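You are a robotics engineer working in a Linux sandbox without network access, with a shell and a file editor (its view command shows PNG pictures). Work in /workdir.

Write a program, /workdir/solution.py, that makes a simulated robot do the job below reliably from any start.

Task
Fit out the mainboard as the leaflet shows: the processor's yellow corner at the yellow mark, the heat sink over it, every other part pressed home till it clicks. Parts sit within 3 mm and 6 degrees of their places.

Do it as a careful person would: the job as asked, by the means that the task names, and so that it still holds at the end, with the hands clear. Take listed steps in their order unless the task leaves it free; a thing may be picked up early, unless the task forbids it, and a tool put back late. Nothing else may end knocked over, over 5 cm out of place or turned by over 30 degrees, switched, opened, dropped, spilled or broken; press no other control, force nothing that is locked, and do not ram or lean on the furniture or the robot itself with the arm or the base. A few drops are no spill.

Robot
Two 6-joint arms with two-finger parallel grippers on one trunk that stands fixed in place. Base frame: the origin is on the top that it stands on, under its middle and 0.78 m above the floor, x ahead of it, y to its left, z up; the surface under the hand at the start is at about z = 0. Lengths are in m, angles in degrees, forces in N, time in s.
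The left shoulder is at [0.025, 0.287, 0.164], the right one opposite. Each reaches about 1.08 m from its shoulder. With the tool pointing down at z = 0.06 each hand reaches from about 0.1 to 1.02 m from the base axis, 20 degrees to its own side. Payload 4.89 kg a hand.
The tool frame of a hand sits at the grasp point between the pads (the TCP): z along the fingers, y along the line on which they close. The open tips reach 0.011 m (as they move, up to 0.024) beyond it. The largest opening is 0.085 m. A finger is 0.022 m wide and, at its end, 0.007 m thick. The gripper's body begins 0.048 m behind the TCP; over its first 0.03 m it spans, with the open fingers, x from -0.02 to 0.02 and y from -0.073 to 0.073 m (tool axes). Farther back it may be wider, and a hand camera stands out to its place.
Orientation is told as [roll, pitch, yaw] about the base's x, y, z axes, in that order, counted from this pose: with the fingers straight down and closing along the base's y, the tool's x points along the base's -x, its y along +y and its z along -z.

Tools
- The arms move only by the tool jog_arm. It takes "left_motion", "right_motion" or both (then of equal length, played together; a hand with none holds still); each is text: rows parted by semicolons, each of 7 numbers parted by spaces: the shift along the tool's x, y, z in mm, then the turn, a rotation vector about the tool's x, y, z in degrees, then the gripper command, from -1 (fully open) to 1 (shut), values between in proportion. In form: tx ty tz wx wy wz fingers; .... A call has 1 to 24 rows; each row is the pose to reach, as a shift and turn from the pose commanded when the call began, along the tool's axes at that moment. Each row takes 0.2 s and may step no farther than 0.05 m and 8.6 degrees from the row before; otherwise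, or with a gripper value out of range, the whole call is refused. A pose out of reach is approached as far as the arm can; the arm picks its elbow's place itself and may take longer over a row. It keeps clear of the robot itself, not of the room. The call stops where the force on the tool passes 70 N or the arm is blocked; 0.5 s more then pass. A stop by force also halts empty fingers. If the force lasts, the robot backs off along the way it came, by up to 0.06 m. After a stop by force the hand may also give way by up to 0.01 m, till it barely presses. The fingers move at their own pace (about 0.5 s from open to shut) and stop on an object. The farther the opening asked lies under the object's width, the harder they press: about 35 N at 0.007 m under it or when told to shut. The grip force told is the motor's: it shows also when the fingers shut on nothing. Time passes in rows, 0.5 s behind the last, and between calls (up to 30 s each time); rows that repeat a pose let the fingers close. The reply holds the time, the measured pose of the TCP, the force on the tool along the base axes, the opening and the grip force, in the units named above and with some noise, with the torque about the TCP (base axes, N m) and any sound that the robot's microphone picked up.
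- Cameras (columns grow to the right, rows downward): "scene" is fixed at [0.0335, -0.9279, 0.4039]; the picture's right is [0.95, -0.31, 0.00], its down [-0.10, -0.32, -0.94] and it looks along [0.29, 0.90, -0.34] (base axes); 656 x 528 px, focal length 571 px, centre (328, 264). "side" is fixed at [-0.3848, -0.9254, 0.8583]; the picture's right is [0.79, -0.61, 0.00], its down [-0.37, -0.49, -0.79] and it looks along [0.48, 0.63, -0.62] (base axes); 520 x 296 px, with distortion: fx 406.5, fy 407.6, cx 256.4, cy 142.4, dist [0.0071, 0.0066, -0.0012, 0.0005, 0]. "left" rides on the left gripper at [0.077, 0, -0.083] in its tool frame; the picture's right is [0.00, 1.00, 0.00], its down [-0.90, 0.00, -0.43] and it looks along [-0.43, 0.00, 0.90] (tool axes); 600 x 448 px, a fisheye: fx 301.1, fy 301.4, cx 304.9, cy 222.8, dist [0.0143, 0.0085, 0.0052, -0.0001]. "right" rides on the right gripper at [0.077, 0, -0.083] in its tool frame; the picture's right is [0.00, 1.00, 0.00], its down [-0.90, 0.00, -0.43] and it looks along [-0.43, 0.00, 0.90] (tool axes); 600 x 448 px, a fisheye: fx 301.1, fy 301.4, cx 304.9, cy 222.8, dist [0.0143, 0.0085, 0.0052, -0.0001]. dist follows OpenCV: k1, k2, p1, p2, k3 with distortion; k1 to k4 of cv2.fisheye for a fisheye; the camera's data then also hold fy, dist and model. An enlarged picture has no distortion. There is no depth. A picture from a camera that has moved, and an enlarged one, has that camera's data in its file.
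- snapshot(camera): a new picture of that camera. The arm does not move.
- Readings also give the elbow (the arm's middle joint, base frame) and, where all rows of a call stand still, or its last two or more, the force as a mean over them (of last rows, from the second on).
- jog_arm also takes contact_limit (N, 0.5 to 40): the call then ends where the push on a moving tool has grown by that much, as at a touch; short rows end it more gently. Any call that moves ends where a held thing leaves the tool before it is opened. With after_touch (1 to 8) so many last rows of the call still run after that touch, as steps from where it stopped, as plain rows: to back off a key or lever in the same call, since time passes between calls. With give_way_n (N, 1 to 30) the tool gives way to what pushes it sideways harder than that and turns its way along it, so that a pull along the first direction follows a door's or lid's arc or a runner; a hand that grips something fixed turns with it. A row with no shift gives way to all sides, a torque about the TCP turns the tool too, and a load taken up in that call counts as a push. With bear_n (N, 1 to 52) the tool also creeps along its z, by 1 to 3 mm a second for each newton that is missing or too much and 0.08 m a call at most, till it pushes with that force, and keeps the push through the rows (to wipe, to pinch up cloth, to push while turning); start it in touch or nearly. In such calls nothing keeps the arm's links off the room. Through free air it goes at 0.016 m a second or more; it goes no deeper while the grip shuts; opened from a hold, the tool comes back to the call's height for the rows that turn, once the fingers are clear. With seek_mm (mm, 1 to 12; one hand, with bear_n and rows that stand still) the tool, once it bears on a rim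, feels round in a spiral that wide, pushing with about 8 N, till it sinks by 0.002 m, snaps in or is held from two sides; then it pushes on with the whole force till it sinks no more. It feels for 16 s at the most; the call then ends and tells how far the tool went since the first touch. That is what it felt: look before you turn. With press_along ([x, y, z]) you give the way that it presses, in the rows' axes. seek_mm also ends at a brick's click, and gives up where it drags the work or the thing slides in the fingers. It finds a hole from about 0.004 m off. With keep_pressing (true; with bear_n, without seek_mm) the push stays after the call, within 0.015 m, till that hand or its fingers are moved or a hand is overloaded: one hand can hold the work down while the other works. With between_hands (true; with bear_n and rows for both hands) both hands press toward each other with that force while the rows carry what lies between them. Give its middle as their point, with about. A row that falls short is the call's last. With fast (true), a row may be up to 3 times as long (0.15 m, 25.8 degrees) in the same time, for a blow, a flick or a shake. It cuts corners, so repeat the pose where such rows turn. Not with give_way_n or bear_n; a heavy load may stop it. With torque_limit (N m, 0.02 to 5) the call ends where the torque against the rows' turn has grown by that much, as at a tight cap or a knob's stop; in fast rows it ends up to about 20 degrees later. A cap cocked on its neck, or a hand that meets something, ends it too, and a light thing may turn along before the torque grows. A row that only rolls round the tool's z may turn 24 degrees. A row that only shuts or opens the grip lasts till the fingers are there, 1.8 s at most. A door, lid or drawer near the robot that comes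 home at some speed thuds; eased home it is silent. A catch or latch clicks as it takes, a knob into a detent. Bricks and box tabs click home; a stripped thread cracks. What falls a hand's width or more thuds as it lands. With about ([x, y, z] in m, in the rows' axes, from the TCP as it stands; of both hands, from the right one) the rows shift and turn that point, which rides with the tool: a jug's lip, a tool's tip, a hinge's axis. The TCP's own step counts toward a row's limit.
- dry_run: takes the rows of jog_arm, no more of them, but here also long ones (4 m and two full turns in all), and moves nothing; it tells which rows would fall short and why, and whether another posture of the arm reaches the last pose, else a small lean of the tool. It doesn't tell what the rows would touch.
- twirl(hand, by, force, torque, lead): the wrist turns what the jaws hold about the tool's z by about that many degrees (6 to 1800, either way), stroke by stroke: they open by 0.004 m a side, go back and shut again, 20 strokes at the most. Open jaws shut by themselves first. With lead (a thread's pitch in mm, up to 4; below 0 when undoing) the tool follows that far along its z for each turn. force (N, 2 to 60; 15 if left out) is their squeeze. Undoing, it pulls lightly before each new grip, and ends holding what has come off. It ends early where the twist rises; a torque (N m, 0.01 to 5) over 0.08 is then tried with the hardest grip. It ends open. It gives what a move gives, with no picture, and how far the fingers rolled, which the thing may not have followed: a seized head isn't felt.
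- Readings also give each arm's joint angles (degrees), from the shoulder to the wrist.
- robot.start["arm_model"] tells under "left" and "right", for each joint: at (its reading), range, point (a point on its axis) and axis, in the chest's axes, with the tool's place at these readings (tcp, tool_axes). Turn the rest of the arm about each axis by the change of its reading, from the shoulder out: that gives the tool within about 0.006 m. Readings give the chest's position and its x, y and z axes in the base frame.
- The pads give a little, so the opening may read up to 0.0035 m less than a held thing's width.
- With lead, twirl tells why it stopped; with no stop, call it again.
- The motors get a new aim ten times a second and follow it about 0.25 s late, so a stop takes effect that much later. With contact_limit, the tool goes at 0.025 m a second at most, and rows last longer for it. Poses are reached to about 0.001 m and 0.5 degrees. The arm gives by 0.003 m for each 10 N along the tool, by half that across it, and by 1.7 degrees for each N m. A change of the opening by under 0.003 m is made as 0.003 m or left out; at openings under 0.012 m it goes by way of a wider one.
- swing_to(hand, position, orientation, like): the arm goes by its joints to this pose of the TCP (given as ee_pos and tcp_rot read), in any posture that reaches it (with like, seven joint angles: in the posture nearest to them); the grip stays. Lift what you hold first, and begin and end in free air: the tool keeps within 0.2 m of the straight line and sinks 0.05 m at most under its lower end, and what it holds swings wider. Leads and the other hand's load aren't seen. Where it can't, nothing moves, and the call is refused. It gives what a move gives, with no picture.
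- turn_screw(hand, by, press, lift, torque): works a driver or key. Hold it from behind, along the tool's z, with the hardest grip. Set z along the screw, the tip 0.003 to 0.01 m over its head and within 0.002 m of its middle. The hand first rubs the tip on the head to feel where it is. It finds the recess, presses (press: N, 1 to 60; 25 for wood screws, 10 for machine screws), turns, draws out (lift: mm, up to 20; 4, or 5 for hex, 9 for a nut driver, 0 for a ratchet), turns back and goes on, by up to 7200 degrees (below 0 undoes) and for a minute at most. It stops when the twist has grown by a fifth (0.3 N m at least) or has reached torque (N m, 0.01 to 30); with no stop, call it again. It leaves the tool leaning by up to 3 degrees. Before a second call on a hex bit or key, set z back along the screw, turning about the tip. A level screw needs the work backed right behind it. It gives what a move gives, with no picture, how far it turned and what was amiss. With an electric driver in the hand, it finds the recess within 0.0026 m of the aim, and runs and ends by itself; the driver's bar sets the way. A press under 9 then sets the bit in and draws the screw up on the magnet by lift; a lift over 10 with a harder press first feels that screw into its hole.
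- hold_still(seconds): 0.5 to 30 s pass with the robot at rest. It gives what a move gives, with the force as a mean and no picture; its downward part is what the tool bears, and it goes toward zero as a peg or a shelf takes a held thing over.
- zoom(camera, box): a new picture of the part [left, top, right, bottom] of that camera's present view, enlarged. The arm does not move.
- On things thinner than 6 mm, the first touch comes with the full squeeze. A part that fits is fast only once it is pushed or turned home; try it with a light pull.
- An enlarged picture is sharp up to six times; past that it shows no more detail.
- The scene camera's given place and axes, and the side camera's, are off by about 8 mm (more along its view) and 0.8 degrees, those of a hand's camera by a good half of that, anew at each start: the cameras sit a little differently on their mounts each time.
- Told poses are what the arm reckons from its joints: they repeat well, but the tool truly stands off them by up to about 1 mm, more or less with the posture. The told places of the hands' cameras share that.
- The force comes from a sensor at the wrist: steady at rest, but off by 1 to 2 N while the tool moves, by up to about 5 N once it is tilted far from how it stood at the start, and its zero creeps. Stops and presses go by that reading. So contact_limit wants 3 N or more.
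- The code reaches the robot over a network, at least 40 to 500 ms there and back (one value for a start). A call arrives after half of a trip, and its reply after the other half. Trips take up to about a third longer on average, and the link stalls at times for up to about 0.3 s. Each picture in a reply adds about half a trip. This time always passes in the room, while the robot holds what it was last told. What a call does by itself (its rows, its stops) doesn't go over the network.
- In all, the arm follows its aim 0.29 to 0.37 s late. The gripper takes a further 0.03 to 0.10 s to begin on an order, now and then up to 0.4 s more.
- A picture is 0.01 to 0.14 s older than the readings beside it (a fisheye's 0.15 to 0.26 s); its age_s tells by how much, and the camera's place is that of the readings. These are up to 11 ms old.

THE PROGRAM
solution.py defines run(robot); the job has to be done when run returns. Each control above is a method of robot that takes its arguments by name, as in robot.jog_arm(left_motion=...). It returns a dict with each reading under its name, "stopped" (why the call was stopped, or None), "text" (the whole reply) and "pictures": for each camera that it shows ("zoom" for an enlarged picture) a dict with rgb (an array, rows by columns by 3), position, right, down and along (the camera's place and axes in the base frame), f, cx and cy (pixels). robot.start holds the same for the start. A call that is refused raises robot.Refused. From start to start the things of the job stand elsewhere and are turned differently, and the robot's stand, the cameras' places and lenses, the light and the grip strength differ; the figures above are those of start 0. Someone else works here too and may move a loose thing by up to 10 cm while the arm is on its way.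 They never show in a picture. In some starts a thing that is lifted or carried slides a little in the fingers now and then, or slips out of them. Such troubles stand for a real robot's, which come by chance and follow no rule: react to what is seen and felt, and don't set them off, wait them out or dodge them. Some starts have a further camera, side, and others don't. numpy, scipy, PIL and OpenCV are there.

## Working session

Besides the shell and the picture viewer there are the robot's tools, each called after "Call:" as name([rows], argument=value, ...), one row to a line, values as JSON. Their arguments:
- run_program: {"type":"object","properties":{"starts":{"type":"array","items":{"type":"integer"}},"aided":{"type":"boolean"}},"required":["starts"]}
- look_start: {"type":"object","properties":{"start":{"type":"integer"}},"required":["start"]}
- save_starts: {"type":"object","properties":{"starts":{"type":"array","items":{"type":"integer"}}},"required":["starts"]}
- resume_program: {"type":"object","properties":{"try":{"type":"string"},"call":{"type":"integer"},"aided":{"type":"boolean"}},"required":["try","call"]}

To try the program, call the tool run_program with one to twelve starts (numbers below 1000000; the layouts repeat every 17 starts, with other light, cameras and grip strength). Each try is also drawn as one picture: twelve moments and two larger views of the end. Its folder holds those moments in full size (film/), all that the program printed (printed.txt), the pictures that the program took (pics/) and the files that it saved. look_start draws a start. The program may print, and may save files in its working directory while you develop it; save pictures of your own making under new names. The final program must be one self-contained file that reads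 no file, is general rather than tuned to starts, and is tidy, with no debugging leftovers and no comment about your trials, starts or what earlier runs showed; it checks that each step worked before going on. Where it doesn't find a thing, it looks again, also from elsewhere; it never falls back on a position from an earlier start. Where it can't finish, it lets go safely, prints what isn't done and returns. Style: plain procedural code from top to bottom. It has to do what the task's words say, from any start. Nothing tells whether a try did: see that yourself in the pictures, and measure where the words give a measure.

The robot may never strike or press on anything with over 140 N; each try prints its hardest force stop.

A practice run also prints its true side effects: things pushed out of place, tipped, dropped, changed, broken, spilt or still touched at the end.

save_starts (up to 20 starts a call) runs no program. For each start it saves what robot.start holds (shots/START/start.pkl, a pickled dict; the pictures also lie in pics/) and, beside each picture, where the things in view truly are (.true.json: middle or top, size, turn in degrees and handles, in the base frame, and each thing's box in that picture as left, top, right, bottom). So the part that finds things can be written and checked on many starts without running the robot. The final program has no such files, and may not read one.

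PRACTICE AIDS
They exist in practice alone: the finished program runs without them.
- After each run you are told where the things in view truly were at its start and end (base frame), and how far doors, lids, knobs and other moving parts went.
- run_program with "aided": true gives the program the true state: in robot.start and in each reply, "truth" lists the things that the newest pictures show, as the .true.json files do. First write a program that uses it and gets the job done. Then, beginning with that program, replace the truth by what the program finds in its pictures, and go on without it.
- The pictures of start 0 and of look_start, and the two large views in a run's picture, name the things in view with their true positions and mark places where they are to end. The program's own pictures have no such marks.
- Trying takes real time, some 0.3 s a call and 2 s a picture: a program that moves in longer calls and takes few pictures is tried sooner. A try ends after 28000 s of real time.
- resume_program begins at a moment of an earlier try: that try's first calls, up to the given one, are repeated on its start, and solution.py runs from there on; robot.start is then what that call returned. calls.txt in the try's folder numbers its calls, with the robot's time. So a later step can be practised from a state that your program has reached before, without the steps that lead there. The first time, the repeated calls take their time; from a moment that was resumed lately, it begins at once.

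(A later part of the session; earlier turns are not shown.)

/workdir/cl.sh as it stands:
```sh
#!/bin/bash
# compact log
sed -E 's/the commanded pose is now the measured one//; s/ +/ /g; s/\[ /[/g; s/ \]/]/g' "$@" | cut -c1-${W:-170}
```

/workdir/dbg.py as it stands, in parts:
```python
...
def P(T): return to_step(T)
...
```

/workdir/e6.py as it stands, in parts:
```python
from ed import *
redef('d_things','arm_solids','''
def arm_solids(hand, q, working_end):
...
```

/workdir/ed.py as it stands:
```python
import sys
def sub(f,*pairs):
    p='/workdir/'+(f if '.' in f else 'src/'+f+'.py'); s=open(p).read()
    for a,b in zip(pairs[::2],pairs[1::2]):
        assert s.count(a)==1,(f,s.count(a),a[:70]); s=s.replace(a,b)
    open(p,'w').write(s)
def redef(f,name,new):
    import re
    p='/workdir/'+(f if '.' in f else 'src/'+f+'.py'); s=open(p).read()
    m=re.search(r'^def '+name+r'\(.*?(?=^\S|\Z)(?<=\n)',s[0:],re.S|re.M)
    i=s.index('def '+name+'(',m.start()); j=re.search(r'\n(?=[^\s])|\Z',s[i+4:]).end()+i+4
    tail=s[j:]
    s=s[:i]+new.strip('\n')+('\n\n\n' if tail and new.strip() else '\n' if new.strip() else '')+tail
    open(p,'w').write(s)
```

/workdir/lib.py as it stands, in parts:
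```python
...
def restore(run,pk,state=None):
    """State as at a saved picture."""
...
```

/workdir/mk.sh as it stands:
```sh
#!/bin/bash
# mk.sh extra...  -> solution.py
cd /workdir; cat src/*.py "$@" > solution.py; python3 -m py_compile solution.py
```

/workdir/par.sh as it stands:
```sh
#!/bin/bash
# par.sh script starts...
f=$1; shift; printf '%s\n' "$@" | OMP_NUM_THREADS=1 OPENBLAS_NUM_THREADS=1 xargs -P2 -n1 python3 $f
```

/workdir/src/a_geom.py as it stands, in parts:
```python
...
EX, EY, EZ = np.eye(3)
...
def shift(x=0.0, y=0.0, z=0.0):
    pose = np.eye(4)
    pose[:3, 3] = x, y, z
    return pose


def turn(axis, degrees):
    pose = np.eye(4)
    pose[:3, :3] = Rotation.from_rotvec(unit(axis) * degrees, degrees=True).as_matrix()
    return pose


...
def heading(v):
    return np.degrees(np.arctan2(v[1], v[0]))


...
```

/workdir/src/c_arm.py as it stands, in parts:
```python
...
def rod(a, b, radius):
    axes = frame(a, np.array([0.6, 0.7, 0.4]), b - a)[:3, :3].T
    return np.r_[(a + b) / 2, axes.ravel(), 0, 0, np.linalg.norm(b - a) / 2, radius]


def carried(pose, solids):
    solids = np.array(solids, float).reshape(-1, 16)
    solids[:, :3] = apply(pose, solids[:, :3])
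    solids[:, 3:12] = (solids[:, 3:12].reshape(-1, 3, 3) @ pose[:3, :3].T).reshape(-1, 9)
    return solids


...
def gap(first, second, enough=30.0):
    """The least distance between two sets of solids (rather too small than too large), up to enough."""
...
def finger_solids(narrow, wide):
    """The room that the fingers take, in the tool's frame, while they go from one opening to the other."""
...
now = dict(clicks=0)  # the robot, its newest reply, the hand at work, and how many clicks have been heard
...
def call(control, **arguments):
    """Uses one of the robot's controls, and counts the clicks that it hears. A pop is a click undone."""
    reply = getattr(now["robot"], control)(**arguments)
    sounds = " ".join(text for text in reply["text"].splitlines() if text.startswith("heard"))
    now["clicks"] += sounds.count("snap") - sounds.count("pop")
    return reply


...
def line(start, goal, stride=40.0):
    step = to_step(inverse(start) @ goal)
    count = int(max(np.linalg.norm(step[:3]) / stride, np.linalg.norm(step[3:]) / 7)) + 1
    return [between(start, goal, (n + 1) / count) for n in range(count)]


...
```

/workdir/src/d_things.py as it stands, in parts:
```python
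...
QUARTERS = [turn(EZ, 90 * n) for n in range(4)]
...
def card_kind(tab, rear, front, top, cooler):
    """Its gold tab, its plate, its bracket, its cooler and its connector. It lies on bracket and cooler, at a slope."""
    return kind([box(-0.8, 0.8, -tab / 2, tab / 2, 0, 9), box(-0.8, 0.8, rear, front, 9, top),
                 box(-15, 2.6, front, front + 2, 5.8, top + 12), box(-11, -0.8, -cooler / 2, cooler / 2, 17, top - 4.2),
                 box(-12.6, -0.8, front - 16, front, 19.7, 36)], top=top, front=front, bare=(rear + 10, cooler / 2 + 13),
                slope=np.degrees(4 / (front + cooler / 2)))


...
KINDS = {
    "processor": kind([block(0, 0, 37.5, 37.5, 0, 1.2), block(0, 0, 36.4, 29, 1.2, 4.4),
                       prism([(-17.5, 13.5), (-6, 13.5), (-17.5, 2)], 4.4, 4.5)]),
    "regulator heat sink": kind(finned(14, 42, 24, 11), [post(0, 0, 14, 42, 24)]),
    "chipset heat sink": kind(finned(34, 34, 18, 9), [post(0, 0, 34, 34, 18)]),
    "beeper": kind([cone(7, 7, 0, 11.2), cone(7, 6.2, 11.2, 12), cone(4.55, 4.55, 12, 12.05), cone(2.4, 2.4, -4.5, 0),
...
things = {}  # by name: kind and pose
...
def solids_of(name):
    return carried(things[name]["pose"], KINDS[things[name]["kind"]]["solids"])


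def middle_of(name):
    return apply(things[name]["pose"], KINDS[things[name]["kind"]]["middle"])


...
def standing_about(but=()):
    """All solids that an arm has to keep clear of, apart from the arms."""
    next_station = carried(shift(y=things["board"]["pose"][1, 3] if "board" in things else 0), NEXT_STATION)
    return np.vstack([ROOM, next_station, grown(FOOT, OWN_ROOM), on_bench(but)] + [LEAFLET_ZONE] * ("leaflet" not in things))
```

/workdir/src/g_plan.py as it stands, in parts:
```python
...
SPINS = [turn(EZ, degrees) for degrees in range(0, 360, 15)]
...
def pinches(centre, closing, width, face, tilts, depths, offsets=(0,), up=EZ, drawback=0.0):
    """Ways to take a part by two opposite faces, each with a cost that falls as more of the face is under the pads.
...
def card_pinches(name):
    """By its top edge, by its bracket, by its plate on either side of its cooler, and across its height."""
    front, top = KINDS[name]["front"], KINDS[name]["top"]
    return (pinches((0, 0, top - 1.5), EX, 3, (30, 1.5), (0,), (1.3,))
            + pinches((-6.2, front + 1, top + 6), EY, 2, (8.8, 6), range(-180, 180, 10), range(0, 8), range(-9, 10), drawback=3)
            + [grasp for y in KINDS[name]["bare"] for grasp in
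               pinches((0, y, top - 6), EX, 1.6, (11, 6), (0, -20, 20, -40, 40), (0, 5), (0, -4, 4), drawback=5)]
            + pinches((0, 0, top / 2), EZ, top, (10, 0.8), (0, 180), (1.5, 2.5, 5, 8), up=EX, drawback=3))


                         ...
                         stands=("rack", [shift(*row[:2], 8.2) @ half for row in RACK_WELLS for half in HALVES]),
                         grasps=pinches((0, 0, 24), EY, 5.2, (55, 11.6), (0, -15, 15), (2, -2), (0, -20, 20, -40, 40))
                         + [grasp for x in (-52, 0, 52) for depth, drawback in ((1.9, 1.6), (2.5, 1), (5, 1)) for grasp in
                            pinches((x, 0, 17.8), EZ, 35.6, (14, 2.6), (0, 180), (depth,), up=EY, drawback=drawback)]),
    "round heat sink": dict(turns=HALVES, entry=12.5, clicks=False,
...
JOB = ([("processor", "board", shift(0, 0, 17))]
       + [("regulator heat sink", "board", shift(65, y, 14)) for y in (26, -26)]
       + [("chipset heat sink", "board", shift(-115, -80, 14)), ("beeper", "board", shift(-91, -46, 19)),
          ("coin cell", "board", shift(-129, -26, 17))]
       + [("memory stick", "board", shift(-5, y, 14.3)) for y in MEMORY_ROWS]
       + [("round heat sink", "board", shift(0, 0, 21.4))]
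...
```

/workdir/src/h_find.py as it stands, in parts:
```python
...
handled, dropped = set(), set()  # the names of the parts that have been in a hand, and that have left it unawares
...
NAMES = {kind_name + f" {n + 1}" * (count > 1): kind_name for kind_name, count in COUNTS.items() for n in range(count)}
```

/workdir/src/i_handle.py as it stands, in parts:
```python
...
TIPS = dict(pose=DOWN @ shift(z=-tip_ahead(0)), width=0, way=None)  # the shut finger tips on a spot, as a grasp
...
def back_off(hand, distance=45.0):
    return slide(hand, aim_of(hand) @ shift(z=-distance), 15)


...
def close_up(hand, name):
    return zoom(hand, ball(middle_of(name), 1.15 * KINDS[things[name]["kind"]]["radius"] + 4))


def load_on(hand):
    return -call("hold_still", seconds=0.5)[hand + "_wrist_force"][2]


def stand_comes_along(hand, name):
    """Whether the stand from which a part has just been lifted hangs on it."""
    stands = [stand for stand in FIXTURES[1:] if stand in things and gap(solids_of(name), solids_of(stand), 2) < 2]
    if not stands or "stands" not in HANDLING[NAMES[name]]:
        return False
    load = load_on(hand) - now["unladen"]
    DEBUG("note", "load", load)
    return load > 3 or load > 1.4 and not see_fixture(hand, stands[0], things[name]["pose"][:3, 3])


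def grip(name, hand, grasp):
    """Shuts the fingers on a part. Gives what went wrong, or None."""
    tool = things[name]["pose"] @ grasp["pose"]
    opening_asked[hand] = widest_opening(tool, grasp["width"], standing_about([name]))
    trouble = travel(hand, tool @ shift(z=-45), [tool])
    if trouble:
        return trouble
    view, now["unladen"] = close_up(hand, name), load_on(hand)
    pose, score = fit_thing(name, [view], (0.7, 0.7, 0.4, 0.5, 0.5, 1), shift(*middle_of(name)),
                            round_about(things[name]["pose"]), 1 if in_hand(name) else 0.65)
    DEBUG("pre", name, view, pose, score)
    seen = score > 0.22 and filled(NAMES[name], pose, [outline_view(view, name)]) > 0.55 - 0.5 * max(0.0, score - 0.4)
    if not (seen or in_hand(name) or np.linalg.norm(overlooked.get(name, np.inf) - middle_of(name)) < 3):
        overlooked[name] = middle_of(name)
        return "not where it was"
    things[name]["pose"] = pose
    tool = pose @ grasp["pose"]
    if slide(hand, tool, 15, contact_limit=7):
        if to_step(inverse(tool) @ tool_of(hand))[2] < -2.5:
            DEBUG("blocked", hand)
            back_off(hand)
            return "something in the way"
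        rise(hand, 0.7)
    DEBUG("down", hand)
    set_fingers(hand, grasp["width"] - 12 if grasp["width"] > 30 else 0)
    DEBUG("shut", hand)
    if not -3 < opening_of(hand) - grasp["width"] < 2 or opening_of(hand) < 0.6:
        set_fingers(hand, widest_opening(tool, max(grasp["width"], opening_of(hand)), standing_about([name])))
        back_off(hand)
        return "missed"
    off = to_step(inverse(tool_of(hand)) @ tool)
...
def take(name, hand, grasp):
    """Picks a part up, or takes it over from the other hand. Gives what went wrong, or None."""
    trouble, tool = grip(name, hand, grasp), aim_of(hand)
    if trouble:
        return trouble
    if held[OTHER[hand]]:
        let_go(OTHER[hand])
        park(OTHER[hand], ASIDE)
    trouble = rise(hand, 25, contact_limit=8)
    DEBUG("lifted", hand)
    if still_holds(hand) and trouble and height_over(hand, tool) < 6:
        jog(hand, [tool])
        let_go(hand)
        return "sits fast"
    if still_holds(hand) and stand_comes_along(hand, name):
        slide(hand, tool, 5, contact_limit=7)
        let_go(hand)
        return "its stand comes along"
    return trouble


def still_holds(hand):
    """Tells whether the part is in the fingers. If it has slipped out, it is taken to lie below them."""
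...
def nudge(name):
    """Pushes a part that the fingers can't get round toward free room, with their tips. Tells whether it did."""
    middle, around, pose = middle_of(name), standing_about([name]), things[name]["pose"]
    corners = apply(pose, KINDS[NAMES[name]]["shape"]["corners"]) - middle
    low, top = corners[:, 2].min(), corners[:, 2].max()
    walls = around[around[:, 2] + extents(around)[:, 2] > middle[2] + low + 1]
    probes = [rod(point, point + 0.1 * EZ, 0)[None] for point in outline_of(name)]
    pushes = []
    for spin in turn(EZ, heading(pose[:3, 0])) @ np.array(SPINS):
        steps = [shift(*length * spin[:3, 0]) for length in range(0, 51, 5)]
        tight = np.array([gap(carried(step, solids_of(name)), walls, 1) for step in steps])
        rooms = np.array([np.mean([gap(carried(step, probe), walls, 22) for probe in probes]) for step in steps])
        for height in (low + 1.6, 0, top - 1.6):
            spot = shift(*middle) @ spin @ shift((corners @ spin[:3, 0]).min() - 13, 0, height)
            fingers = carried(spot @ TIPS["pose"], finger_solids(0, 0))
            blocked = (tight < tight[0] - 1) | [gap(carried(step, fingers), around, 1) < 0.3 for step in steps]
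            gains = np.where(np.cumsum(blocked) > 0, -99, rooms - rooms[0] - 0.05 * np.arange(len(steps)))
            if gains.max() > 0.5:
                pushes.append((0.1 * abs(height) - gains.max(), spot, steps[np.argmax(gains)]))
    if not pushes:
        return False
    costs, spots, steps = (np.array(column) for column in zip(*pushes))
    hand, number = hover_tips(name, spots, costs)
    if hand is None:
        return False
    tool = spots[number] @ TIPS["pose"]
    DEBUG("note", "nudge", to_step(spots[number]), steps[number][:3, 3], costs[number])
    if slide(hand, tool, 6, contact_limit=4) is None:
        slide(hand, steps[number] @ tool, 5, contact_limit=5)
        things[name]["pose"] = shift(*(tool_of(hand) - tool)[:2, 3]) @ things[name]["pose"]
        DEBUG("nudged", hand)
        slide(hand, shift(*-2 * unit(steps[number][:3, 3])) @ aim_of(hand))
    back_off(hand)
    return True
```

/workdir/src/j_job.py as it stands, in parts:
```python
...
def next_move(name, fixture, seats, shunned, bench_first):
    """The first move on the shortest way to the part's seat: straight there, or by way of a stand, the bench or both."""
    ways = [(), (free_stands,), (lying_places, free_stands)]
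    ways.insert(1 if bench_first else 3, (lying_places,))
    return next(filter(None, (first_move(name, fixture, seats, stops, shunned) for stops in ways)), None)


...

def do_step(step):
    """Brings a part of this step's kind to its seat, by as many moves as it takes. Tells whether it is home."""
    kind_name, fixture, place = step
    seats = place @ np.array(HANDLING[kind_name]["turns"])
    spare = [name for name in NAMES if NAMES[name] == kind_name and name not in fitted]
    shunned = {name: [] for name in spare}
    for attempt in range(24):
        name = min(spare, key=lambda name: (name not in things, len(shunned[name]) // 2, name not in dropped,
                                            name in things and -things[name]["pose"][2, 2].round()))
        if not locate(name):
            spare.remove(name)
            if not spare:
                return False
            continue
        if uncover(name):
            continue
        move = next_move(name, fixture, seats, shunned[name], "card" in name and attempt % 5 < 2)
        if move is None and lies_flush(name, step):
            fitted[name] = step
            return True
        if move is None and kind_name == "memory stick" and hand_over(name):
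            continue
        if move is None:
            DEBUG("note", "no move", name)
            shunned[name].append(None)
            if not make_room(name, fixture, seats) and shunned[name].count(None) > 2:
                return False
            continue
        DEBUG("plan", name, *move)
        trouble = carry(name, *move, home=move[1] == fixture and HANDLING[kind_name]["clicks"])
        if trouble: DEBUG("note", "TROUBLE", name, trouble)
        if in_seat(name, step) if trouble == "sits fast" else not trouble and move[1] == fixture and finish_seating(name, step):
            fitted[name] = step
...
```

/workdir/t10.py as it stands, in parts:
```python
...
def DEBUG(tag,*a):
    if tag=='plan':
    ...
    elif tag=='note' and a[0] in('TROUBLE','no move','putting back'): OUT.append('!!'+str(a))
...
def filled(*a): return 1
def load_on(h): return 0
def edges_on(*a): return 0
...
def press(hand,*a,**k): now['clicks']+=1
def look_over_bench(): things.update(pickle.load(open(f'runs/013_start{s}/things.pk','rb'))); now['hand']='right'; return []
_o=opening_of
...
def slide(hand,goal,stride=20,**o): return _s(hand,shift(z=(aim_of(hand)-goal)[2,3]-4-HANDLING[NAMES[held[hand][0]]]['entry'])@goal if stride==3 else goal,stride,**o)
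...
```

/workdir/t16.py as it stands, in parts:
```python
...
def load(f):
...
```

```bash
cd /workdir && cat > e1.py <<'EOF'
from ed import *
sub('g_plan',
'''            + pinches((0, 0, top / 2), EZ, top, (10, 0.8), (0, 180), (1.5, 2.5, 5, 8), up=EX, drawback=3))''',
'''            + [grasp for y, foot, drawback in ((0, 0, 3), (-tab / 2 - 14, 9, 4), (tab / 2 + 14, 9, 4)) for grasp in
               pinches((0, y, (foot + top) / 2), EZ, top - foot, (10, 0.8), (0, 180), (1.5, 2.5, 5, 8), up=EX, drawback=drawback)])''',
'''    front, top = KINDS[name]["front"], KINDS[name]["top"]''','''    front, top, tab = (KINDS[name][measure] for measure in ("front", "top", "tab"))''',
'''(0, -15, 15), (2, -2), (0, -20, 20, -40, 40))
''','''(0, -15, 15), (2, -2), (0, -20, 20, -40, 40))
                         + pinches((0, 0, 24), EY, 5.2, (55, 11.6), (0,), (-5.5, -8.6), (0, -30, 30), drawback=1)
''')
sub('d_things','top=top, front=front, bare=','tab=tab, top=top, front=front, bare=')
sub('i_handle',
'''def load_on(hand):
    return -call("hold_still", seconds=0.5)[hand + "_wrist_force"][2]
''','''def force_on(hand):
    return np.array(call("hold_still", seconds=0.5)[hand + "_wrist_force"])
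''',
'''    load = load_on(hand) - now["unladen"]''','''    load = (now["unladen"] - force_on(hand))[2]''',
'''close_up(hand, name), load_on(hand)''','''close_up(hand, name), force_on(hand)''',
'''        return "its stand comes along"
    return trouble
''','''        return "its stand comes along"
    return trouble if still_holds(hand) else "slipped out"
''',
'''    if slide(hand, tool, 6, contact_limit=4) is None:
        slide(hand, steps[number] @ tool, 5, contact_limit=5)
        things[name]["pose"]''','''    stuck = slide(hand, tool, 6, contact_limit=4)
    if not stuck:
        at_rest = force_on(hand)
        stuck = any(slide(hand, pose, 5, contact_limit=5) or np.linalg.norm(force_on(hand) - at_rest) > 2.2
                    for pose in line(tool, steps[number] @ tool, 8))
        things[name]["pose"]''',
'''    back_off(hand)
    return True
''','''    back_off(hand)
    return not stuck
''',
'''    """Pushes a part that the fingers can't get round toward free room, with their tips. Tells whether it did."""''',
'''    """Pushes a part that the fingers can't get round toward free room, with their tips. Tells whether it went easily."""''')
sub('j_job',
'''    shunned = {name: [] for name in spare}
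''','''    shunned, put_off = {name: [] for name in spare}, set()
''',
'''(name not in things, len(shunned[name]) // 2, name not in dropped,''','''(name not in things, name in put_off, len(shunned[name]) // 2, name not in dropped,''',
'''        if move is None:
            DEBUG("note", "no move", name)
''','''        if move is None and name not in put_off and len(spare) > 1 and not is_over_board(name):
            DEBUG("note", "no move; put off", name)
            put_off.add(name)
            continue
        if move is None:
            DEBUG("note", "no move", name)
''',
'''def do_step(step):''','''def is_over_board(name):
    return gap(rod(middle_of(name), middle_of(name) * [1, 1, 0], 0)[None], solids_of("board"), 1) < 1


def do_step(step):''')
sub('t10.py','''def load_on(h): return 0''','''def force_on(h): return np.zeros(3)''',
'''def look_over_bench(): things.update(pickle.load(open(f'runs/013_start{s}/things.pk','rb')))''','''def look_over_bench(): things.update(pickle.load(open(sorted(f for f in glob.glob('runs/0[23]*/state00.pk') if int(f.split('start')[1].split('/')[0])%17==s)[-1],'rb'))['things'])''')
EOF
python3 e1.py; ls runs/0[23]*/state00.pk | sed -E 's/.*start([0-9]+).*/\1/' | awk '{print $1%17}' | sort -n | uniq | tr '\n' ' '; ls shots; time ./par.sh t10.py 16 12 13 14
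```

```text
0 1 2 3 4 5 6 7 9 10 11 12 13 14 15 16 0
1
10
11
12
13
14
15
16
2
3
4
5
6
7
8
9
All parts are fitted.
12 calls 448 pics 199 clock 976 cpu 139 regulator1>None(r45) regulator2>None(r-45) !!('no move', 'beeper') beeper>tray(r-30) coincell>tray(l-45) pin1>tray(r-60) pin3>tray(r60) pin4>tray(r-60) !!('no move', 'push pin 2') pin2>tray(r-60) yellowcard>boar(l70) aside card 16 True bluecard>boar(r50) aside card 17 True
All parts are fitted.
16 calls 470 pics 207 clock 1039 cpu 181 regulator1>None(r-60) regulator2>None(r-45) chipset>None(r-135) chipset>None(r-60) !!('no move', 'beeper') pin4>None(r-105) beeper>None(l-90) beeper>tray(l30) pin1>tray(l-60) pin2>None(l-90) pin2>tray(r-60) pin3>None(r-90) pin3>tray(r-60) pin4>tray(r60) yellowcard>boar(l70) aside card 16 True bluecard>None(l0) bluecard>boar(l60) aside card 15 True
All parts are fitted.
13 calls 411 pics 187 clock 907 cpu 100 regulator1>None(r30) regulator2>None(l-60) beeper>None(r-90) beeper>tray(r45) pin1>tray(r60) pin2>None(r-105) pin2>tray(r-60) pin3>tray(r-60) pin4>tray(r-30) yellowcard>None(l110) yellowcard>boar(r70) aside card 18 True bluecard>boar(l70) aside card 14 True
All parts are fitted.
14 calls 429 pics 195 clock 927 cpu 110 regulator1>None(r-60) regulator2>None(r60) beeper>tray(r-30) coincell>tray(l45) pin1>tray(r60) pin2>None(r-90) pin2>tray(l-60) pin3>tray(r45) pin4>tray(l-60) yellowcard>boar(l70) aside card 16 True bluecard>boar(l70) aside card 15 True
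real	4m53.185s
user	8m50.600s
sys	0m0.287s
```

```bash
cd /workdir && cat > t20.py <<'EOF'
exec(open('lib.py').read())
VERB=False
for pk in ('105_close','114_close'):
    restore('030_start10',pk,7); dropped.add('memory stick 2')
    for k in (2,3,4):
        n=f'memory stick {k}'; 
        for sh in ([],[None],[None,None]):
            m=next_move(n,'board',JOB[7][2][None],sh,False)
            if m: break
        print(pk,n,middle_of(n).round(1),sh,m and (m[0][0],m[0][1]['way'],m[0][1]['pose'][:3,3].round(1),m[1]))
EOF
python3 t20.py; awk '/DONE memory stick/{f++} f>1' runs/030_start10/log.txt | grep -E "blocked|PLAN|nudge|TROUBLE" | W=150 ./cl.sh | head -30
```

```text
105_close memory stick 2 [257.3 187.2  25.4] [None, None] None
105_close memory stick 3 [257.4 229.6  26.1] [] ('left', (1, 0, 0), array([-0. ,  0. , 45.9]), 'board')
105_close memory stick 4 [256.6 202.6  26.1] [] ('left', (1, 0, 0), array([-0. ,  0. , 56.5]), 'board')
114_close memory stick 2 [225.8 190.7  27.3] [None, None] None
114_close memory stick 3 [227.9 206.4  26. ] [None, None] ('left', (1, 0, 0), array([-0. ,  0. , 56.5]), 'board')
114_close memory stick 4 [230.3 233.   26. ] [] ('left', (1, 15, 0), array([ 5.7,  0. , 45.2]), 'board')
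[1001] == PLAN memory stick 3 NONE cpu 201
[1012] note nudge [258.78 239.38 40.53 -0. -0. -124.15] [-11.23 -16.55 0.] -13.59
[1015] nudged [247.1 223.2 64.1] F [0.1 0.7 0.7] w 0.0 
[1032] == PLAN memory stick 3 NONE cpu 208
[1036] note nudge [278.65 236.85 39.92 -0. -0. -139.06] [-18.89 -16.38 0.] -15.1
[1040] nudged [260. 220.5 63.7] F [-0.6 0.3 0.8] w 0.0 
[1047] == PLAN memory stick 3 left (1, 0, 0) cost 1.08 to board [-5. 66. 14. 0. 0. 0.] cpu 211
[1056] blocked [228.4 207.6 64.] F [-0.2 1.5 3.2] w 9.4 touch 
[1058] note TROUBLE memory stick 3 something in the way
[1063] == PLAN memory stick 3 left (1, 0, 1) cost 1.08 to board [-5. 66. 14. 0. 0. 0.] cpu 213
[1074] blocked [227.9 208.2 64.] F [0.5 2. 3.3] w 9.7 touch 
[1075] note TROUBLE memory stick 3 something in the way
[1089] == PLAN memory stick 3 NONE cpu 221
[1604] == PLAN memory stick 3 NONE cpu 593
[1682] == PLAN memory stick 2 NONE cpu 620
[1682] == PLAN memory stick 3 NONE cpu 620
[1691] note nudge [279.1 244.22 29.54 -0. -0. -138.27] [-18.66 -16.64 0.] -9.48
[1694] nudged [260.4 227.9 53.] F [-0.7 1.3 0.4] w 0.0 
[1712] == PLAN memory stick 3 NONE cpu 627
[1722] note nudge [278.12 241.52 26.98 -0. -0. -137.96] [-14.85 -13.39 0.] -13.67
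[1725] nudged [263.3 227.4 50.8] F [-0.1 0.8 0.1] w 0.0 
[1732] == PLAN memory stick 3 left (1, 15, 0) cost 2.43 to board [-5. 66. 14. 0. 0. 0.] cpu 629
[1741] blocked [216. 212.1 66.] F [-1.5 0.1 1.] w 9.7 touch 
[1742] note TROUBLE memory stick 3 something in the way
[1747] == PLAN memory stick 3 right (1, 0, 0) cost 1.08 to board [-5. 66. 14. 0. 0. 0.] cpu 632
[1771] blocked [228.7 212.9 64.7] F [0.4 1.1 2.3] w 10.5 touch 
[1772] note TROUBLE memory stick 3 something in the way
[1825] == PLAN memory stick 3 NONE cpu 648
[1836] note nudge [258.71 244.09 40.21 -0. -0. -122.96] [-10.88 -16.78 0.] -14.83
[1839] nudged [247.5 227. 64.2] F [0.5 1.1 0.] w 0.0 
```

```bash
cd /workdir && cat xdrop.py x2.py; grep -h -B1 -A0 -E "lost|left the tool" runs/0[12][0-9]_*/log.txt runs/030*/log.txt 2>/dev/null | grep -c . ; for d in runs/0[23]*; do grep -q INDUCED $d/log.txt && continue; awk -v d=$d '/== PLAN/{p=$4" "$5; t0=$1} /lifted/{tl=$1} /\] lost|!! jog.*left the tool/{print d,p,"lifted",tl,"lost",$1}' $d/log.txt; done | uniq | head -50
```

```text
_travel=travel; DROPPED={}; RNG=np.random.default_rng(5)
def travel(hand,goal,onward=()):
    if held[hand] and abs(goal[1,3]-things['board']['pose'][1,3])<150 and goal[2,3]<125 and NAMES[held[hand][0]] not in DROPPED and NAMES[held[hand][0]] in DROPS:
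        k=NAMES[held[hand][0]]; DROPPED[k]=1; rows=route(hand,goal)
        if rows:
            n=max(1,int(len(rows)*DROPS[k])); jog(hand,rows[:n]); log('INDUCED',k,n,len(rows),tool_of(hand)[:3,3].round(0))
            w=opening_of(hand); set_fingers(hand,min(85,w+16)); set_fingers(hand,0); return 'the held thing left the tool'
    return _travel(hand,goal,onward)
DROPS={}
def run(robot):
    now.update(robot=robot, reply=robot.start, hand=None)
    look_over_bench(); DROPS.update(PLANS[START[0]]); done=set()
    for step in JOB:
        if step[0] in DROPS and step[0] not in done:
            done.add(step[0]); ok=do_step(step); DEBUG("note","DONE" if ok else "FAILED",step[0]); print(step[0],ok,end='; ')
PLANS={3:{'processor':.75,'regulator heat sink':.7,'memory stick':.4},4:{'chipset heat sink':.75,'beeper':.8,'coin cell':.75},
5:{'memory stick':.7,'yellow card':.7,'coin cell':.5},6:{'round heat sink':.7,'push pin':.8,'fan':.7}}
161
runs/022_start3 memory stick lifted [638] lost [642]
runs/022_start6 chipset heat lifted [307] lost [315]
runs/023_start5 memory stick lifted [584] lost [589]
runs/023_start5 memory stick lifted [584] lost [780]
runs/023_start5 fan right lifted [1594] lost [1597]
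runs/025_start16 memory stick lifted [1085] lost [1142]
runs/025_start16 memory stick lifted [1085] lost [1207]
runs/030_start10 regulator heat lifted [305] lost [309]
runs/030_start10 memory stick lifted [812] lost [812]
```

```bash
cd /workdir && cat > e1.py <<'EOF'
from ed import *
sub('i_handle',
'''    for spin in turn(EZ, heading(pose[:3, 0])) @ np.array(SPINS):
''','''    for spin in turn(EZ, heading(pose[:3, 0])) @ np.array(SPINS if radius < 40 else QUARTERS):
''',
'''    middle, around, pose = middle_of(name), standing_about([name]), things[name]["pose"]
''','''    middle, around, pose, radius = middle_of(name), standing_about([name]), things[name]["pose"], KINDS[NAMES[name]]["radius"]
''',
'''            spot = shift(*middle) @ spin @ shift((corners @ spin[:3, 0]).min() - 13, 0, height)
            fingers = carried(spot @ TIPS["pose"], finger_solids(0, 0))
''','''            spot = shift(*middle) @ spin @ shift(-radius - 15, 0, height)
            for _ in range(5):
                fingers = carried(spot @ TIPS["pose"], finger_solids(0, 0))
                spot = spot @ shift(gap(fingers, solids_of(name), 99) - 2)
''')
EOF
python3 e1.py && cat > t20.py <<'EOF'
exec(open('lib.py').read())
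def hover_tips(name,spots,costs):
    for n in np.argsort(costs)[:4]: print('  ',P(spots[n]).round(0),round(costs[n],1))
    return None,None
for run,pk,st,n in (('030_start10','105_close',7,'memory stick 2'),('030_start33','186_close',-1,'blue card'),('025_start16','127_close',9,'memory stick 2')):
    restore(run,pk,st); t=time.time(); print(n,middle_of(n)); nudge(n); print(time.time()-t)
EOF
python3 t20.py && ./mk.sh dbg.py
```

```text
memory stick 2 [257.27 187.17  25.41]
   [178. 187.  25.   0.   0.   0.] -10.6
   [178. 187.  14.   0.   0.   0.] -9.5
   [179. 187.  38.   0.   0.   0.] -7.5
0.051955461502075195
blue card [512.51 114.19  10.21]
0.05363750457763672
memory stick 2 [289.82 246.78  18.57]
   [211. 253.  19.   0.   0.  -5.] -7.7
   [369. 241.  19.   0.   0. 175.] -7.1
   [211. 253.  26.   0.   0.  -5.] -7.0
   [356. 242.  26.   0.   0. 175.] -6.3
0.04781746864318848
```

Call:
run_program(starts=[34,35,36,38,39,40,42,43], aided=true)

```text
start 34: the program ran to its end; ended at 1877 s after 1364 calls; force stops 0; side effects: none; picture: runs/031_start34/film.png
truly, at the start (base frame, m): processor middle [0.288, -0.214, 0.017], turned -89.0 degrees; round heat sink middle [0.526, -0.253, 0.018], turned -93.0 degrees; chipset heat sink middle [0.309, -0.4, 0.013], turned -123.0 degrees; regulator heat sink middle [0.339, -0.17, 0.012], turned 10.0 degrees; regulator heat sink middle [0.335, -0.263, 0.015], turned 88.0 degrees; coin cell middle [0.289, -0.272, 0.017], turned -89.0 degrees; beeper middle [0.634, -0.313, 0.007], turned 167.0 degrees; red memory stick middle [0.233, 0.27, 0.026], turned -76.0 degrees; red memory stick middle [0.24, 0.244, 0.026], turned -76.0 degrees; red memory stick middle [0.246, 0.218, 0.026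], turned -76.0 degrees; red memory stick middle [0.253, 0.192, 0.026], turned -76.0 degrees; push pin middle [0.372, -0.452, 0.007], turned -112.0 degrees; push pin middle [0.21, -0.436, 0.007], turned -57.0 degrees; push pin middle [0.509, -0.155, 0.007], turned -125.0 degrees; push pin middle [0.449, -0.172, 0.007], turned 117.0 degrees; processor fan middle [0.491, -0.385, 0.008], turned 95.0 degrees
truly, at the end (base frame, m): processor middle [0.395, 0.0, 0.019], turned -90.0 degrees; round heat sink middle [0.395, -0.001, 0.039], turned -90.0 degrees; chipset heat sink middle [0.28, -0.08, 0.023], turned -90.0 degrees; regulator heat sink middle [0.46, -0.026, 0.026], turned 90.0 degrees; regulator heat sink middle [0.46, 0.026, 0.026], turned -90.0 degrees; coin cell middle [0.266, -0.026, 0.019], turned -90.0 degrees; beeper middle [0.304, -0.046, 0.022], turned 3.0 degrees; red memory stick middle [0.39, -0.088, 0.032], turned -90.0 degrees; red memory stick middle [0.39, 0.088, 0.032], turned -90.0 degrees; red memory stick middle [0.39, 0.065, 0.032], turned -90.0 degrees; red memory stick middle [0.39, -0.066, 0.032], turned -90.0 degrees; push pin middle [0.355, -0.04, 0.032], turned -62.0 degrees; push pin middle [0.435, -0.04, 0.032], turned 60.0 degrees; push pin middle [0.435, 0.04, 0.033], turned -63.0 degrees; push pin middle [0.355, 0.04, 0.032], turned 123.0 degrees; processor fan middle [0.395, -0.001, 0.059], turned -180.0 degrees
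All parts are fitted.

start 35: the program ran to its end; ended at 1829 s after 1174 calls; force stops 0; side effects: none; picture: runs/031_start35/film.png
truly, at the start (base frame, m): processor middle [0.28, -0.222, 0.017], turned -90.0 degrees; round heat sink middle [0.48, -0.25, 0.018], turned -84.0 degrees; chipset heat sink middle [0.149, -0.237, 0.009], turned 21.0 degrees; regulator heat sink middle [0.378, -0.187, 0.014], turned -28.0 degrees; regulator heat sink middle [0.361, -0.356, 0.015], turned -135.0 degrees; coin cell middle [0.28, -0.28, 0.017], turned -90.0 degrees; beeper middle [0.214, -0.201, 0.007], turned 176.0 degrees; red memory stick middle [0.333, 0.284, 0.026], turned -94.0 degrees; red memory stick middle [0.331, 0.257, 0.026], turned -94.0 degrees; red memory stick middle [0.329, 0.23, 0.026], turned -94.0 degrees; red memory stick middle [0.327, 0.203, 0.026], turned -94.0 degrees; push pin middle [0.53, -0.039, 0.007], turned 118.0 degrees; push pin middle [0.531, 0.076, 0.007], turned -17.0 degrees; push pin middle [0.197, -0.07, 0.007], turned -100.0 degrees; push pin middle [0.374, -0.466, 0.007], turned 137.0 degrees; processor fan middle [0.554, -0.406, 0.008], turned 171.0 degrees
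truly, at the end (base frame, m): processor middle [0.395, 0.0, 0.019], turned -90.0 degrees; round heat sink middle [0.396, 0.0, 0.039], turned -90.0 degrees; chipset heat sink middle [0.28, -0.08, 0.023], turned 90.0 degrees; regulator heat sink middle [0.46, 0.026, 0.026], turned -90.0 degrees; regulator heat sink middle [0.46, -0.026, 0.026], turned -90.0 degrees; coin cell middle [0.266, -0.026, 0.019], turned -90.0 degrees; beeper middle [0.304, -0.046, 0.022], turned 150.0 degrees; red memory stick middle [0.39, -0.066, 0.032], turned -90.0 degrees; red memory stick middle [0.39, 0.088, 0.032], turned -90.0 degrees; red memory stick middle [0.39, 0.065, 0.032], turned -90.0 degrees; red memory stick middle [0.39, -0.088, 0.032], turned -90.0 degrees; push pin middle [0.435, 0.04, 0.032], turned 58.0 degrees; push pin middle [0.355, -0.04, 0.032], turned 96.0 degrees; push pin middle [0.435, -0.04, 0.032], turned 0.0 degrees; push pin middle [0.355, 0.04, 0.032], turned 155.0 degrees; processor fan middle [0.396, 0.0, 0.059], turned -180.0 degrees
All parts are fitted.

start 36: the program ran to its end; ended at 1092 s after 583 calls; force stops 0; side effects: none; picture: runs/031_start36/film.png
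truly, at the start (base frame, m): processor middle [0.28, -0.222, 0.017], turned -90.0 degrees; round heat sink middle [0.485, -0.245, 0.018], turned -90.0 degrees; chipset heat sink middle [0.28, -0.35, 0.017], turned -90.0 degrees; regulator heat sink middle [0.341, -0.176, 0.012], turned -65.0 degrees; regulator heat sink middle [0.423, -0.326, 0.011], turned -163.0 degrees; coin cell middle [0.28, -0.28, 0.017], turned -90.0 degrees; beeper middle [0.528, -0.127, 0.007], turned 13.0 degrees; red memory stick middle [0.198, 0.268, 0.026], turned -78.0 degrees; red memory stick middle [0.204, 0.242, 0.026], turned -78.0 degrees; red memory stick middle [0.209, 0.215, 0.026], turned -78.0 degrees; red memory stick middle [0.215, 0.189, 0.026], turned -78.0 degrees; push pin middle [0.335, -0.428, 0.007], turned 121.0 degrees; push pin middle [0.43, -0.277, 0.007], turned 177.0 degrees; push pin middle [0.577, -0.356, 0.007], turned 169.0 degrees; push pin middle [0.241, -0.137, 0.017], turned 0.0 degrees; processor fan middle [0.642, -0.23, 0.008], turned 23.0 degrees
truly, at the end (base frame, m): processor middle [0.395, 0.0, 0.019], turned -90.0 degrees; round heat sink middle [0.485, -0.245, 0.018], turned -90.0 degrees; chipset heat sink middle [0.28, -0.08, 0.023], turned -90.0 degrees; regulator heat sink middle [0.46, 0.026, 0.026], turned -90.0 degrees; regulator heat sink middle [0.46, -0.026, 0.026], turned -90.0 degrees; coin cell middle [0.271, -0.042, 0.018], turned 14.0 degrees; beeper middle [0.304, -0.046, 0.022], turned 41.0 degrees; red memory stick middle [0.198, 0.268, 0.026], turned -78.0 degrees; red memory stick middle [0.204, 0.242, 0.026], turned -78.0 degrees; red memory stick middle [0.209, 0.215, 0.026], turned -78.0 degrees; red memory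 stick middle [0.215, 0.189, 0.026], turned -78.0 degrees; push pin middle [0.335, -0.428, 0.007], turned 121.0 degrees; push pin middle [0.43, -0.277, 0.007], turned 177.0 degrees; push pin middle [0.577, -0.356, 0.007], turned 169.0 degrees; push pin middle [0.241, -0.137, 0.017], turned 0.0 degrees; processor fan middle [0.642, -0.23, 0.008], turned 23.0 degrees
Not done: coin cell, memory stick, memory stick, memory stick, memory stick, round heat sink, push pin, push pin, push pin, push pin, fan, yellow card, blue card

start 38: the program ran to its end; ended at 1397 s after 1037 calls; force stops 0; side effects: none; picture: runs/031_start38/film.png
truly, at the start (base frame, m): processor middle [0.28, -0.222, 0.017], turned -90.0 degrees; round heat sink middle [0.471, -0.227, 0.018], turned -90.0 degrees; chipset heat sink middle [0.117, -0.258, 0.009], turned 144.0 degrees; regulator heat sink middle [0.185, -0.105, 0.007], turned -10.0 degrees; regulator heat sink middle [0.331, -0.33, 0.02], turned -90.0 degrees; coin cell middle [0.28, -0.28, 0.017], turned -90.0 degrees; beeper middle [0.465, -0.396, 0.007], turned 173.0 degrees; red memory stick middle [0.32, 0.285, 0.026], turned -88.0 degrees; red memory stick middle [0.321, 0.258, 0.026], turned -88.0 degrees; red memory stick middle [0.322, 0.231, 0.026], turned -88.0 degrees; red memory stick middle [0.323, 0.204, 0.026], turned -88.0 degrees; push pin middle [0.099, -0.061, 0.007], turned -3.0 degrees; push pin middle [0.574, -0.401, 0.007], turned -108.0 degrees; push pin middle [0.534, -0.315, 0.007], turned 145.0 degrees; push pin middle [0.513, -0.366, 0.007], turned -27.0 degrees; processor fan middle [0.33, -0.436, 0.008], turned -84.0 degrees
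truly, at the end (base frame, m): processor middle [0.395, 0.0, 0.019], turned -90.0 degrees; round heat sink middle [0.395, 0.001, 0.039], turned -90.0 degrees; chipset heat sink middle [0.28, -0.08, 0.023], turned 90.0 degrees; regulator heat sink middle [0.46, -0.026, 0.026], turned -90.0 degrees; regulator heat sink middle [0.46, 0.026, 0.026], turned -90.0 degrees; coin cell middle [0.266, -0.026, 0.019], turned -83.0 degrees; beeper middle [0.304, -0.046, 0.022], turned -14.0 degrees; red memory stick middle [0.39, -0.065, 0.032], turned -90.0 degrees; red memory stick middle [0.39, 0.088, 0.032], turned -90.0 degrees; red memory stick middle [0.39, 0.066, 0.032], turned -90.0 degrees; red memory stick middle [0.39, -0.088, 0.032], turned -90.0 degrees; push pin middle [0.435, -0.04, 0.032], turned 13.0 degrees; push pin middle [0.355, -0.04, 0.032], turned -97.0 degrees; push pin middle [0.435, 0.04, 0.032], turned 79.0 degrees; push pin middle [0.355, 0.04, 0.032], turned -50.0 degrees; processor fan middle [0.395, 0.001, 0.059], turned 0.0 degrees
All parts are fitted.

start 39: the program ran to its end; ended at 1994 s after 1458 calls; force stops 0; side effects: none; picture: runs/031_start39/film.png
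truly, at the start (base frame, m): processor middle [0.273, -0.312, 0.017], turned -90.0 degrees; round heat sink middle [0.49, -0.336, 0.018], turned -83.0 degrees; chipset heat sink middle [0.152, -0.533, 0.009], turned 150.0 degrees; regulator heat sink middle [0.324, -0.34, 0.02], turned -90.0 degrees; regulator heat sink middle [0.334, -0.404, 0.015], turned 6.0 degrees; coin cell middle [0.273, -0.37, 0.017], turned -90.0 degrees; beeper middle [0.188, -0.352, 0.007], turned -169.0 degrees; red memory stick middle [0.249, 0.164, 0.026], turned -98.0 degrees; red memory stick middle [0.246, 0.137, 0.026], turned -98.0 degrees; red memory stick middle [0.242, 0.11, 0.026], turned -98.0 degrees; red memory stick middle [0.238, 0.084, 0.026], turned -98.0 degrees; push pin middle [0.146, -0.113, 0.007], turned 68.0 degrees; push pin middle [0.258, -0.533, 0.007], turned 146.0 degrees; push pin middle [0.51, -0.478, 0.007], turned 57.0 degrees; push pin middle [0.462, -0.544, 0.007], turned 130.0 degrees; processor fan middle [0.585, -0.441, 0.008], turned -160.0 degrees
truly, at the end (base frame, m): processor middle [0.395, -0.1, 0.019], turned -90.0 degrees; round heat sink middle [0.396, -0.1, 0.039], turned -90.0 degrees; chipset heat sink middle [0.28, -0.18, 0.023], turned -90.0 degrees; regulator heat sink middle [0.46, -0.074, 0.026], turned -90.0 degrees; regulator heat sink middle [0.46, -0.126, 0.026], turned 90.0 degrees; coin cell middle [0.266, -0.126, 0.019], turned -79.0 degrees; beeper middle [0.304, -0.146, 0.022], turned 66.0 degrees; red memory stick middle [0.39, -0.034, 0.032], turned -90.0 degrees; red memory stick middle [0.39, -0.012, 0.032], turned -90.0 degrees; red memory stick middle [0.39, -0.165, 0.032], turned -90.0 degrees; red memory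 stick middle [0.39, -0.188, 0.032], turned -90.0 degrees; push pin middle [0.435, -0.14, 0.032], turned 43.0 degrees; push pin middle [0.355, -0.14, 0.032], turned -46.0 degrees; push pin middle [0.355, -0.06, 0.032], turned 53.0 degrees; push pin middle [0.435, -0.06, 0.032], turned 179.0 degrees; processor fan middle [0.396, -0.1, 0.059], turned -90.0 degrees
All parts are fitted.

start 40: the program ran to its end; ended at 2615 s after 1455 calls; force stops 0; side effects: none; picture: runs/031_start40/film.png
truly, at the start (base frame, m): processor middle [0.243, -0.289, 0.017], turned -88.0 degrees; round heat sink middle [0.55, -0.248, 0.018], turned -80.0 degrees; chipset heat sink middle [0.2, -0.405, 0.013], turned -180.0 degrees; regulator heat sink middle [0.292, -0.273, 0.015], turned -89.0 degrees; regulator heat sink middle [0.37, -0.438, 0.015], turned 54.0 degrees; coin cell middle [0.245, -0.347, 0.017], turned -88.0 degrees; beeper middle [0.199, -0.207, 0.007], turned -114.0 degrees; red memory stick middle [0.26, 0.251, 0.026], turned -87.0 degrees; red memory stick middle [0.261, 0.224, 0.026], turned -87.0 degrees; red memory stick middle [0.262, 0.197, 0.026], turned -87.0 degrees; red memory stick middle [0.263, 0.17, 0.026], turned -87.0 degrees; push pin middle [0.175, -0.292, 0.007], turned 121.0 degrees; push pin middle [0.107, -0.091, 0.007], turned -170.0 degrees; push pin middle [0.388, -0.219, 0.007], turned 148.0 degrees; push pin middle [0.483, -0.52, 0.007], turned 119.0 degrees; processor fan middle [0.427, -0.299, 0.008], turned 60.0 degrees
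truly, at the end (base frame, m): processor middle [0.345, -0.05, 0.019], turned -90.0 degrees; round heat sink middle [0.345, -0.05, 0.039], turned -90.0 degrees; chipset heat sink middle [0.23, -0.13, 0.023], turned -90.0 degrees; regulator heat sink middle [0.41, -0.024, 0.026], turned 90.0 degrees; regulator heat sink middle [0.41, -0.076, 0.026], turned 90.0 degrees; coin cell middle [0.216, -0.076, 0.019], turned -89.0 degrees; beeper middle [0.254, -0.096, 0.022], turned 140.0 degrees; red memory stick middle [0.34, -0.138, 0.032], turned -90.0 degrees; red memory stick middle [0.34, 0.038, 0.032], turned -90.0 degrees; red memory stick middle [0.34, 0.015, 0.032], turned -90.0 degrees; red memory stick middle [0.34, -0.115, 0.032], turned -90.0 degrees; push pin middle [0.385, -0.09, 0.032], turned 16.0 degrees; push pin middle [0.305, -0.09, 0.032], turned 72.0 degrees; push pin middle [0.385, -0.01, 0.032], turned 127.0 degrees; push pin middle [0.305, -0.01, 0.032], turned -77.0 degrees; processor fan middle [0.345, -0.05, 0.059], turned 90.0 degrees
The robot refused a call: time
Not done: blue card

start 42: the program ran to its end; ended at 1453 s after 978 calls; force stops 0; side effects: none; picture: runs/031_start42/film.png
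truly, at the start (base frame, m): processor middle [0.23, -0.222, 0.017], turned -90.0 degrees; round heat sink middle [0.431, -0.238, 0.018], turned -92.0 degrees; chipset heat sink middle [0.211, -0.394, 0.016], turned -73.0 degrees; regulator heat sink middle [0.298, -0.207, 0.015], turned -151.0 degrees; regulator heat sink middle [0.323, -0.344, 0.015], turned -7.0 degrees; coin cell middle [0.23, -0.28, 0.017], turned -90.0 degrees; beeper middle [0.234, -0.153, 0.007], turned 114.0 degrees; red memory stick middle [0.224, 0.287, 0.026], turned -115.0 degrees; red memory stick middle [0.213, 0.262, 0.026], turned -115.0 degrees; red memory stick middle [0.201, 0.238, 0.026], turned -115.0 degrees; red memory stick middle [0.19, 0.213, 0.026], turned -115.0 degrees; push pin middle [0.039, -0.207, 0.007], turned -52.0 degrees; push pin middle [0.325, -0.459, 0.007], turned 166.0 degrees; push pin middle [0.407, -0.457, 0.007], turned -143.0 degrees; push pin middle [0.481, -0.367, 0.007], turned 100.0 degrees; processor fan middle [0.548, -0.356, 0.008], turned -172.0 degrees
truly, at the end (base frame, m): processor middle [0.345, 0.0, 0.019], turned -90.0 degrees; round heat sink middle [0.345, 0.001, 0.039], turned -90.0 degrees; chipset heat sink middle [0.23, -0.08, 0.023], turned -90.0 degrees; regulator heat sink middle [0.41, 0.026, 0.026], turned -90.0 degrees; regulator heat sink middle [0.41, -0.026, 0.026], turned -90.0 degrees; coin cell middle [0.216, -0.026, 0.019], turned -80.0 degrees; beeper middle [0.254, -0.046, 0.022], turned 171.0 degrees; red memory stick middle [0.34, -0.065, 0.032], turned -90.0 degrees; red memory stick middle [0.34, 0.065, 0.032], turned -90.0 degrees; red memory stick middle [0.34, 0.088, 0.032], turned -90.0 degrees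; red memory stick middle [0.34, -0.088, 0.032], turned -90.0 degrees; push pin middle [0.385, -0.04, 0.032], turned 159.0 degrees; push pin middle [0.305, -0.04, 0.032], turned -58.0 degrees; push pin middle [0.385, 0.04, 0.032], turned -17.0 degrees; push pin middle [0.372, -0.352, 0.016], turned -48.0 degrees; processor fan middle [0.548, -0.356, 0.008], turned -172.0 degrees
Not done: push pin, fan, yellow card, blue card

start 43: the program ran to its end; ended at 1831 s after 1307 calls; force stops 0; side effects: none; picture: runs/031_start43/film.png
truly, at the start (base frame, m): processor middle [0.28, -0.243, 0.017], turned -87.0 degrees; round heat sink middle [0.485, -0.233, 0.018], turned -1.0 degrees; chipset heat sink middle [0.297, -0.359, 0.017], turned 173.0 degrees; regulator heat sink middle [0.376, -0.148, 0.013], turned 177.0 degrees; regulator heat sink middle [0.38, -0.255, 0.02], turned 0.0 degrees; coin cell middle [0.284, -0.301, 0.017], turned -87.0 degrees; beeper middle [0.471, -0.347, 0.007], turned 146.0 degrees; red memory stick middle [0.231, 0.252, 0.026], turned -83.0 degrees; red memory stick middle [0.234, 0.226, 0.026], turned -83.0 degrees; red memory stick middle [0.237, 0.199, 0.026], turned -83.0 degrees; red memory stick middle [0.241, 0.172, 0.026], turned -83.0 degrees; push pin middle [0.577, -0.406, 0.007], turned 132.0 degrees; push pin middle [0.189, -0.116, 0.007], turned -61.0 degrees; push pin middle [0.254, -0.203, 0.01], turned 94.0 degrees; push pin middle [0.123, -0.259, 0.007], turned 146.0 degrees; processor fan middle [0.699, -0.243, 0.008], turned 107.0 degrees
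truly, at the end (base frame, m): processor middle [0.395, -0.001, 0.019], turned -90.0 degrees; round heat sink middle [0.395, -0.001, 0.039], turned 90.0 degrees; chipset heat sink middle [0.28, -0.08, 0.023], turned -90.0 degrees; regulator heat sink middle [0.46, -0.026, 0.026], turned -90.0 degrees; regulator heat sink middle [0.46, 0.026, 0.026], turned 90.0 degrees; coin cell middle [0.266, -0.026, 0.019], turned -81.0 degrees; beeper middle [0.304, -0.046, 0.022], turned 126.0 degrees; red memory stick middle [0.39, -0.088, 0.032], turned -90.0 degrees; red memory stick middle [0.39, 0.065, 0.032], turned -90.0 degrees; red memory stick middle [0.39, 0.088, 0.032], turned -90.0 degrees; red memory stick middle [0.39, -0.066, 0.032], turned -90.0 degrees; push pin middle [0.435, 0.04, 0.032], turned 51.0 degrees; push pin middle [0.355, -0.04, 0.032], turned 129.0 degrees; push pin middle [0.355, 0.04, 0.032], turned 152.0 degrees; push pin middle [0.435, -0.04, 0.032], turned 1.0 degrees; processor fan middle [0.395, -0.001, 0.059], turned 180.0 degrees
All parts are fitted.
```

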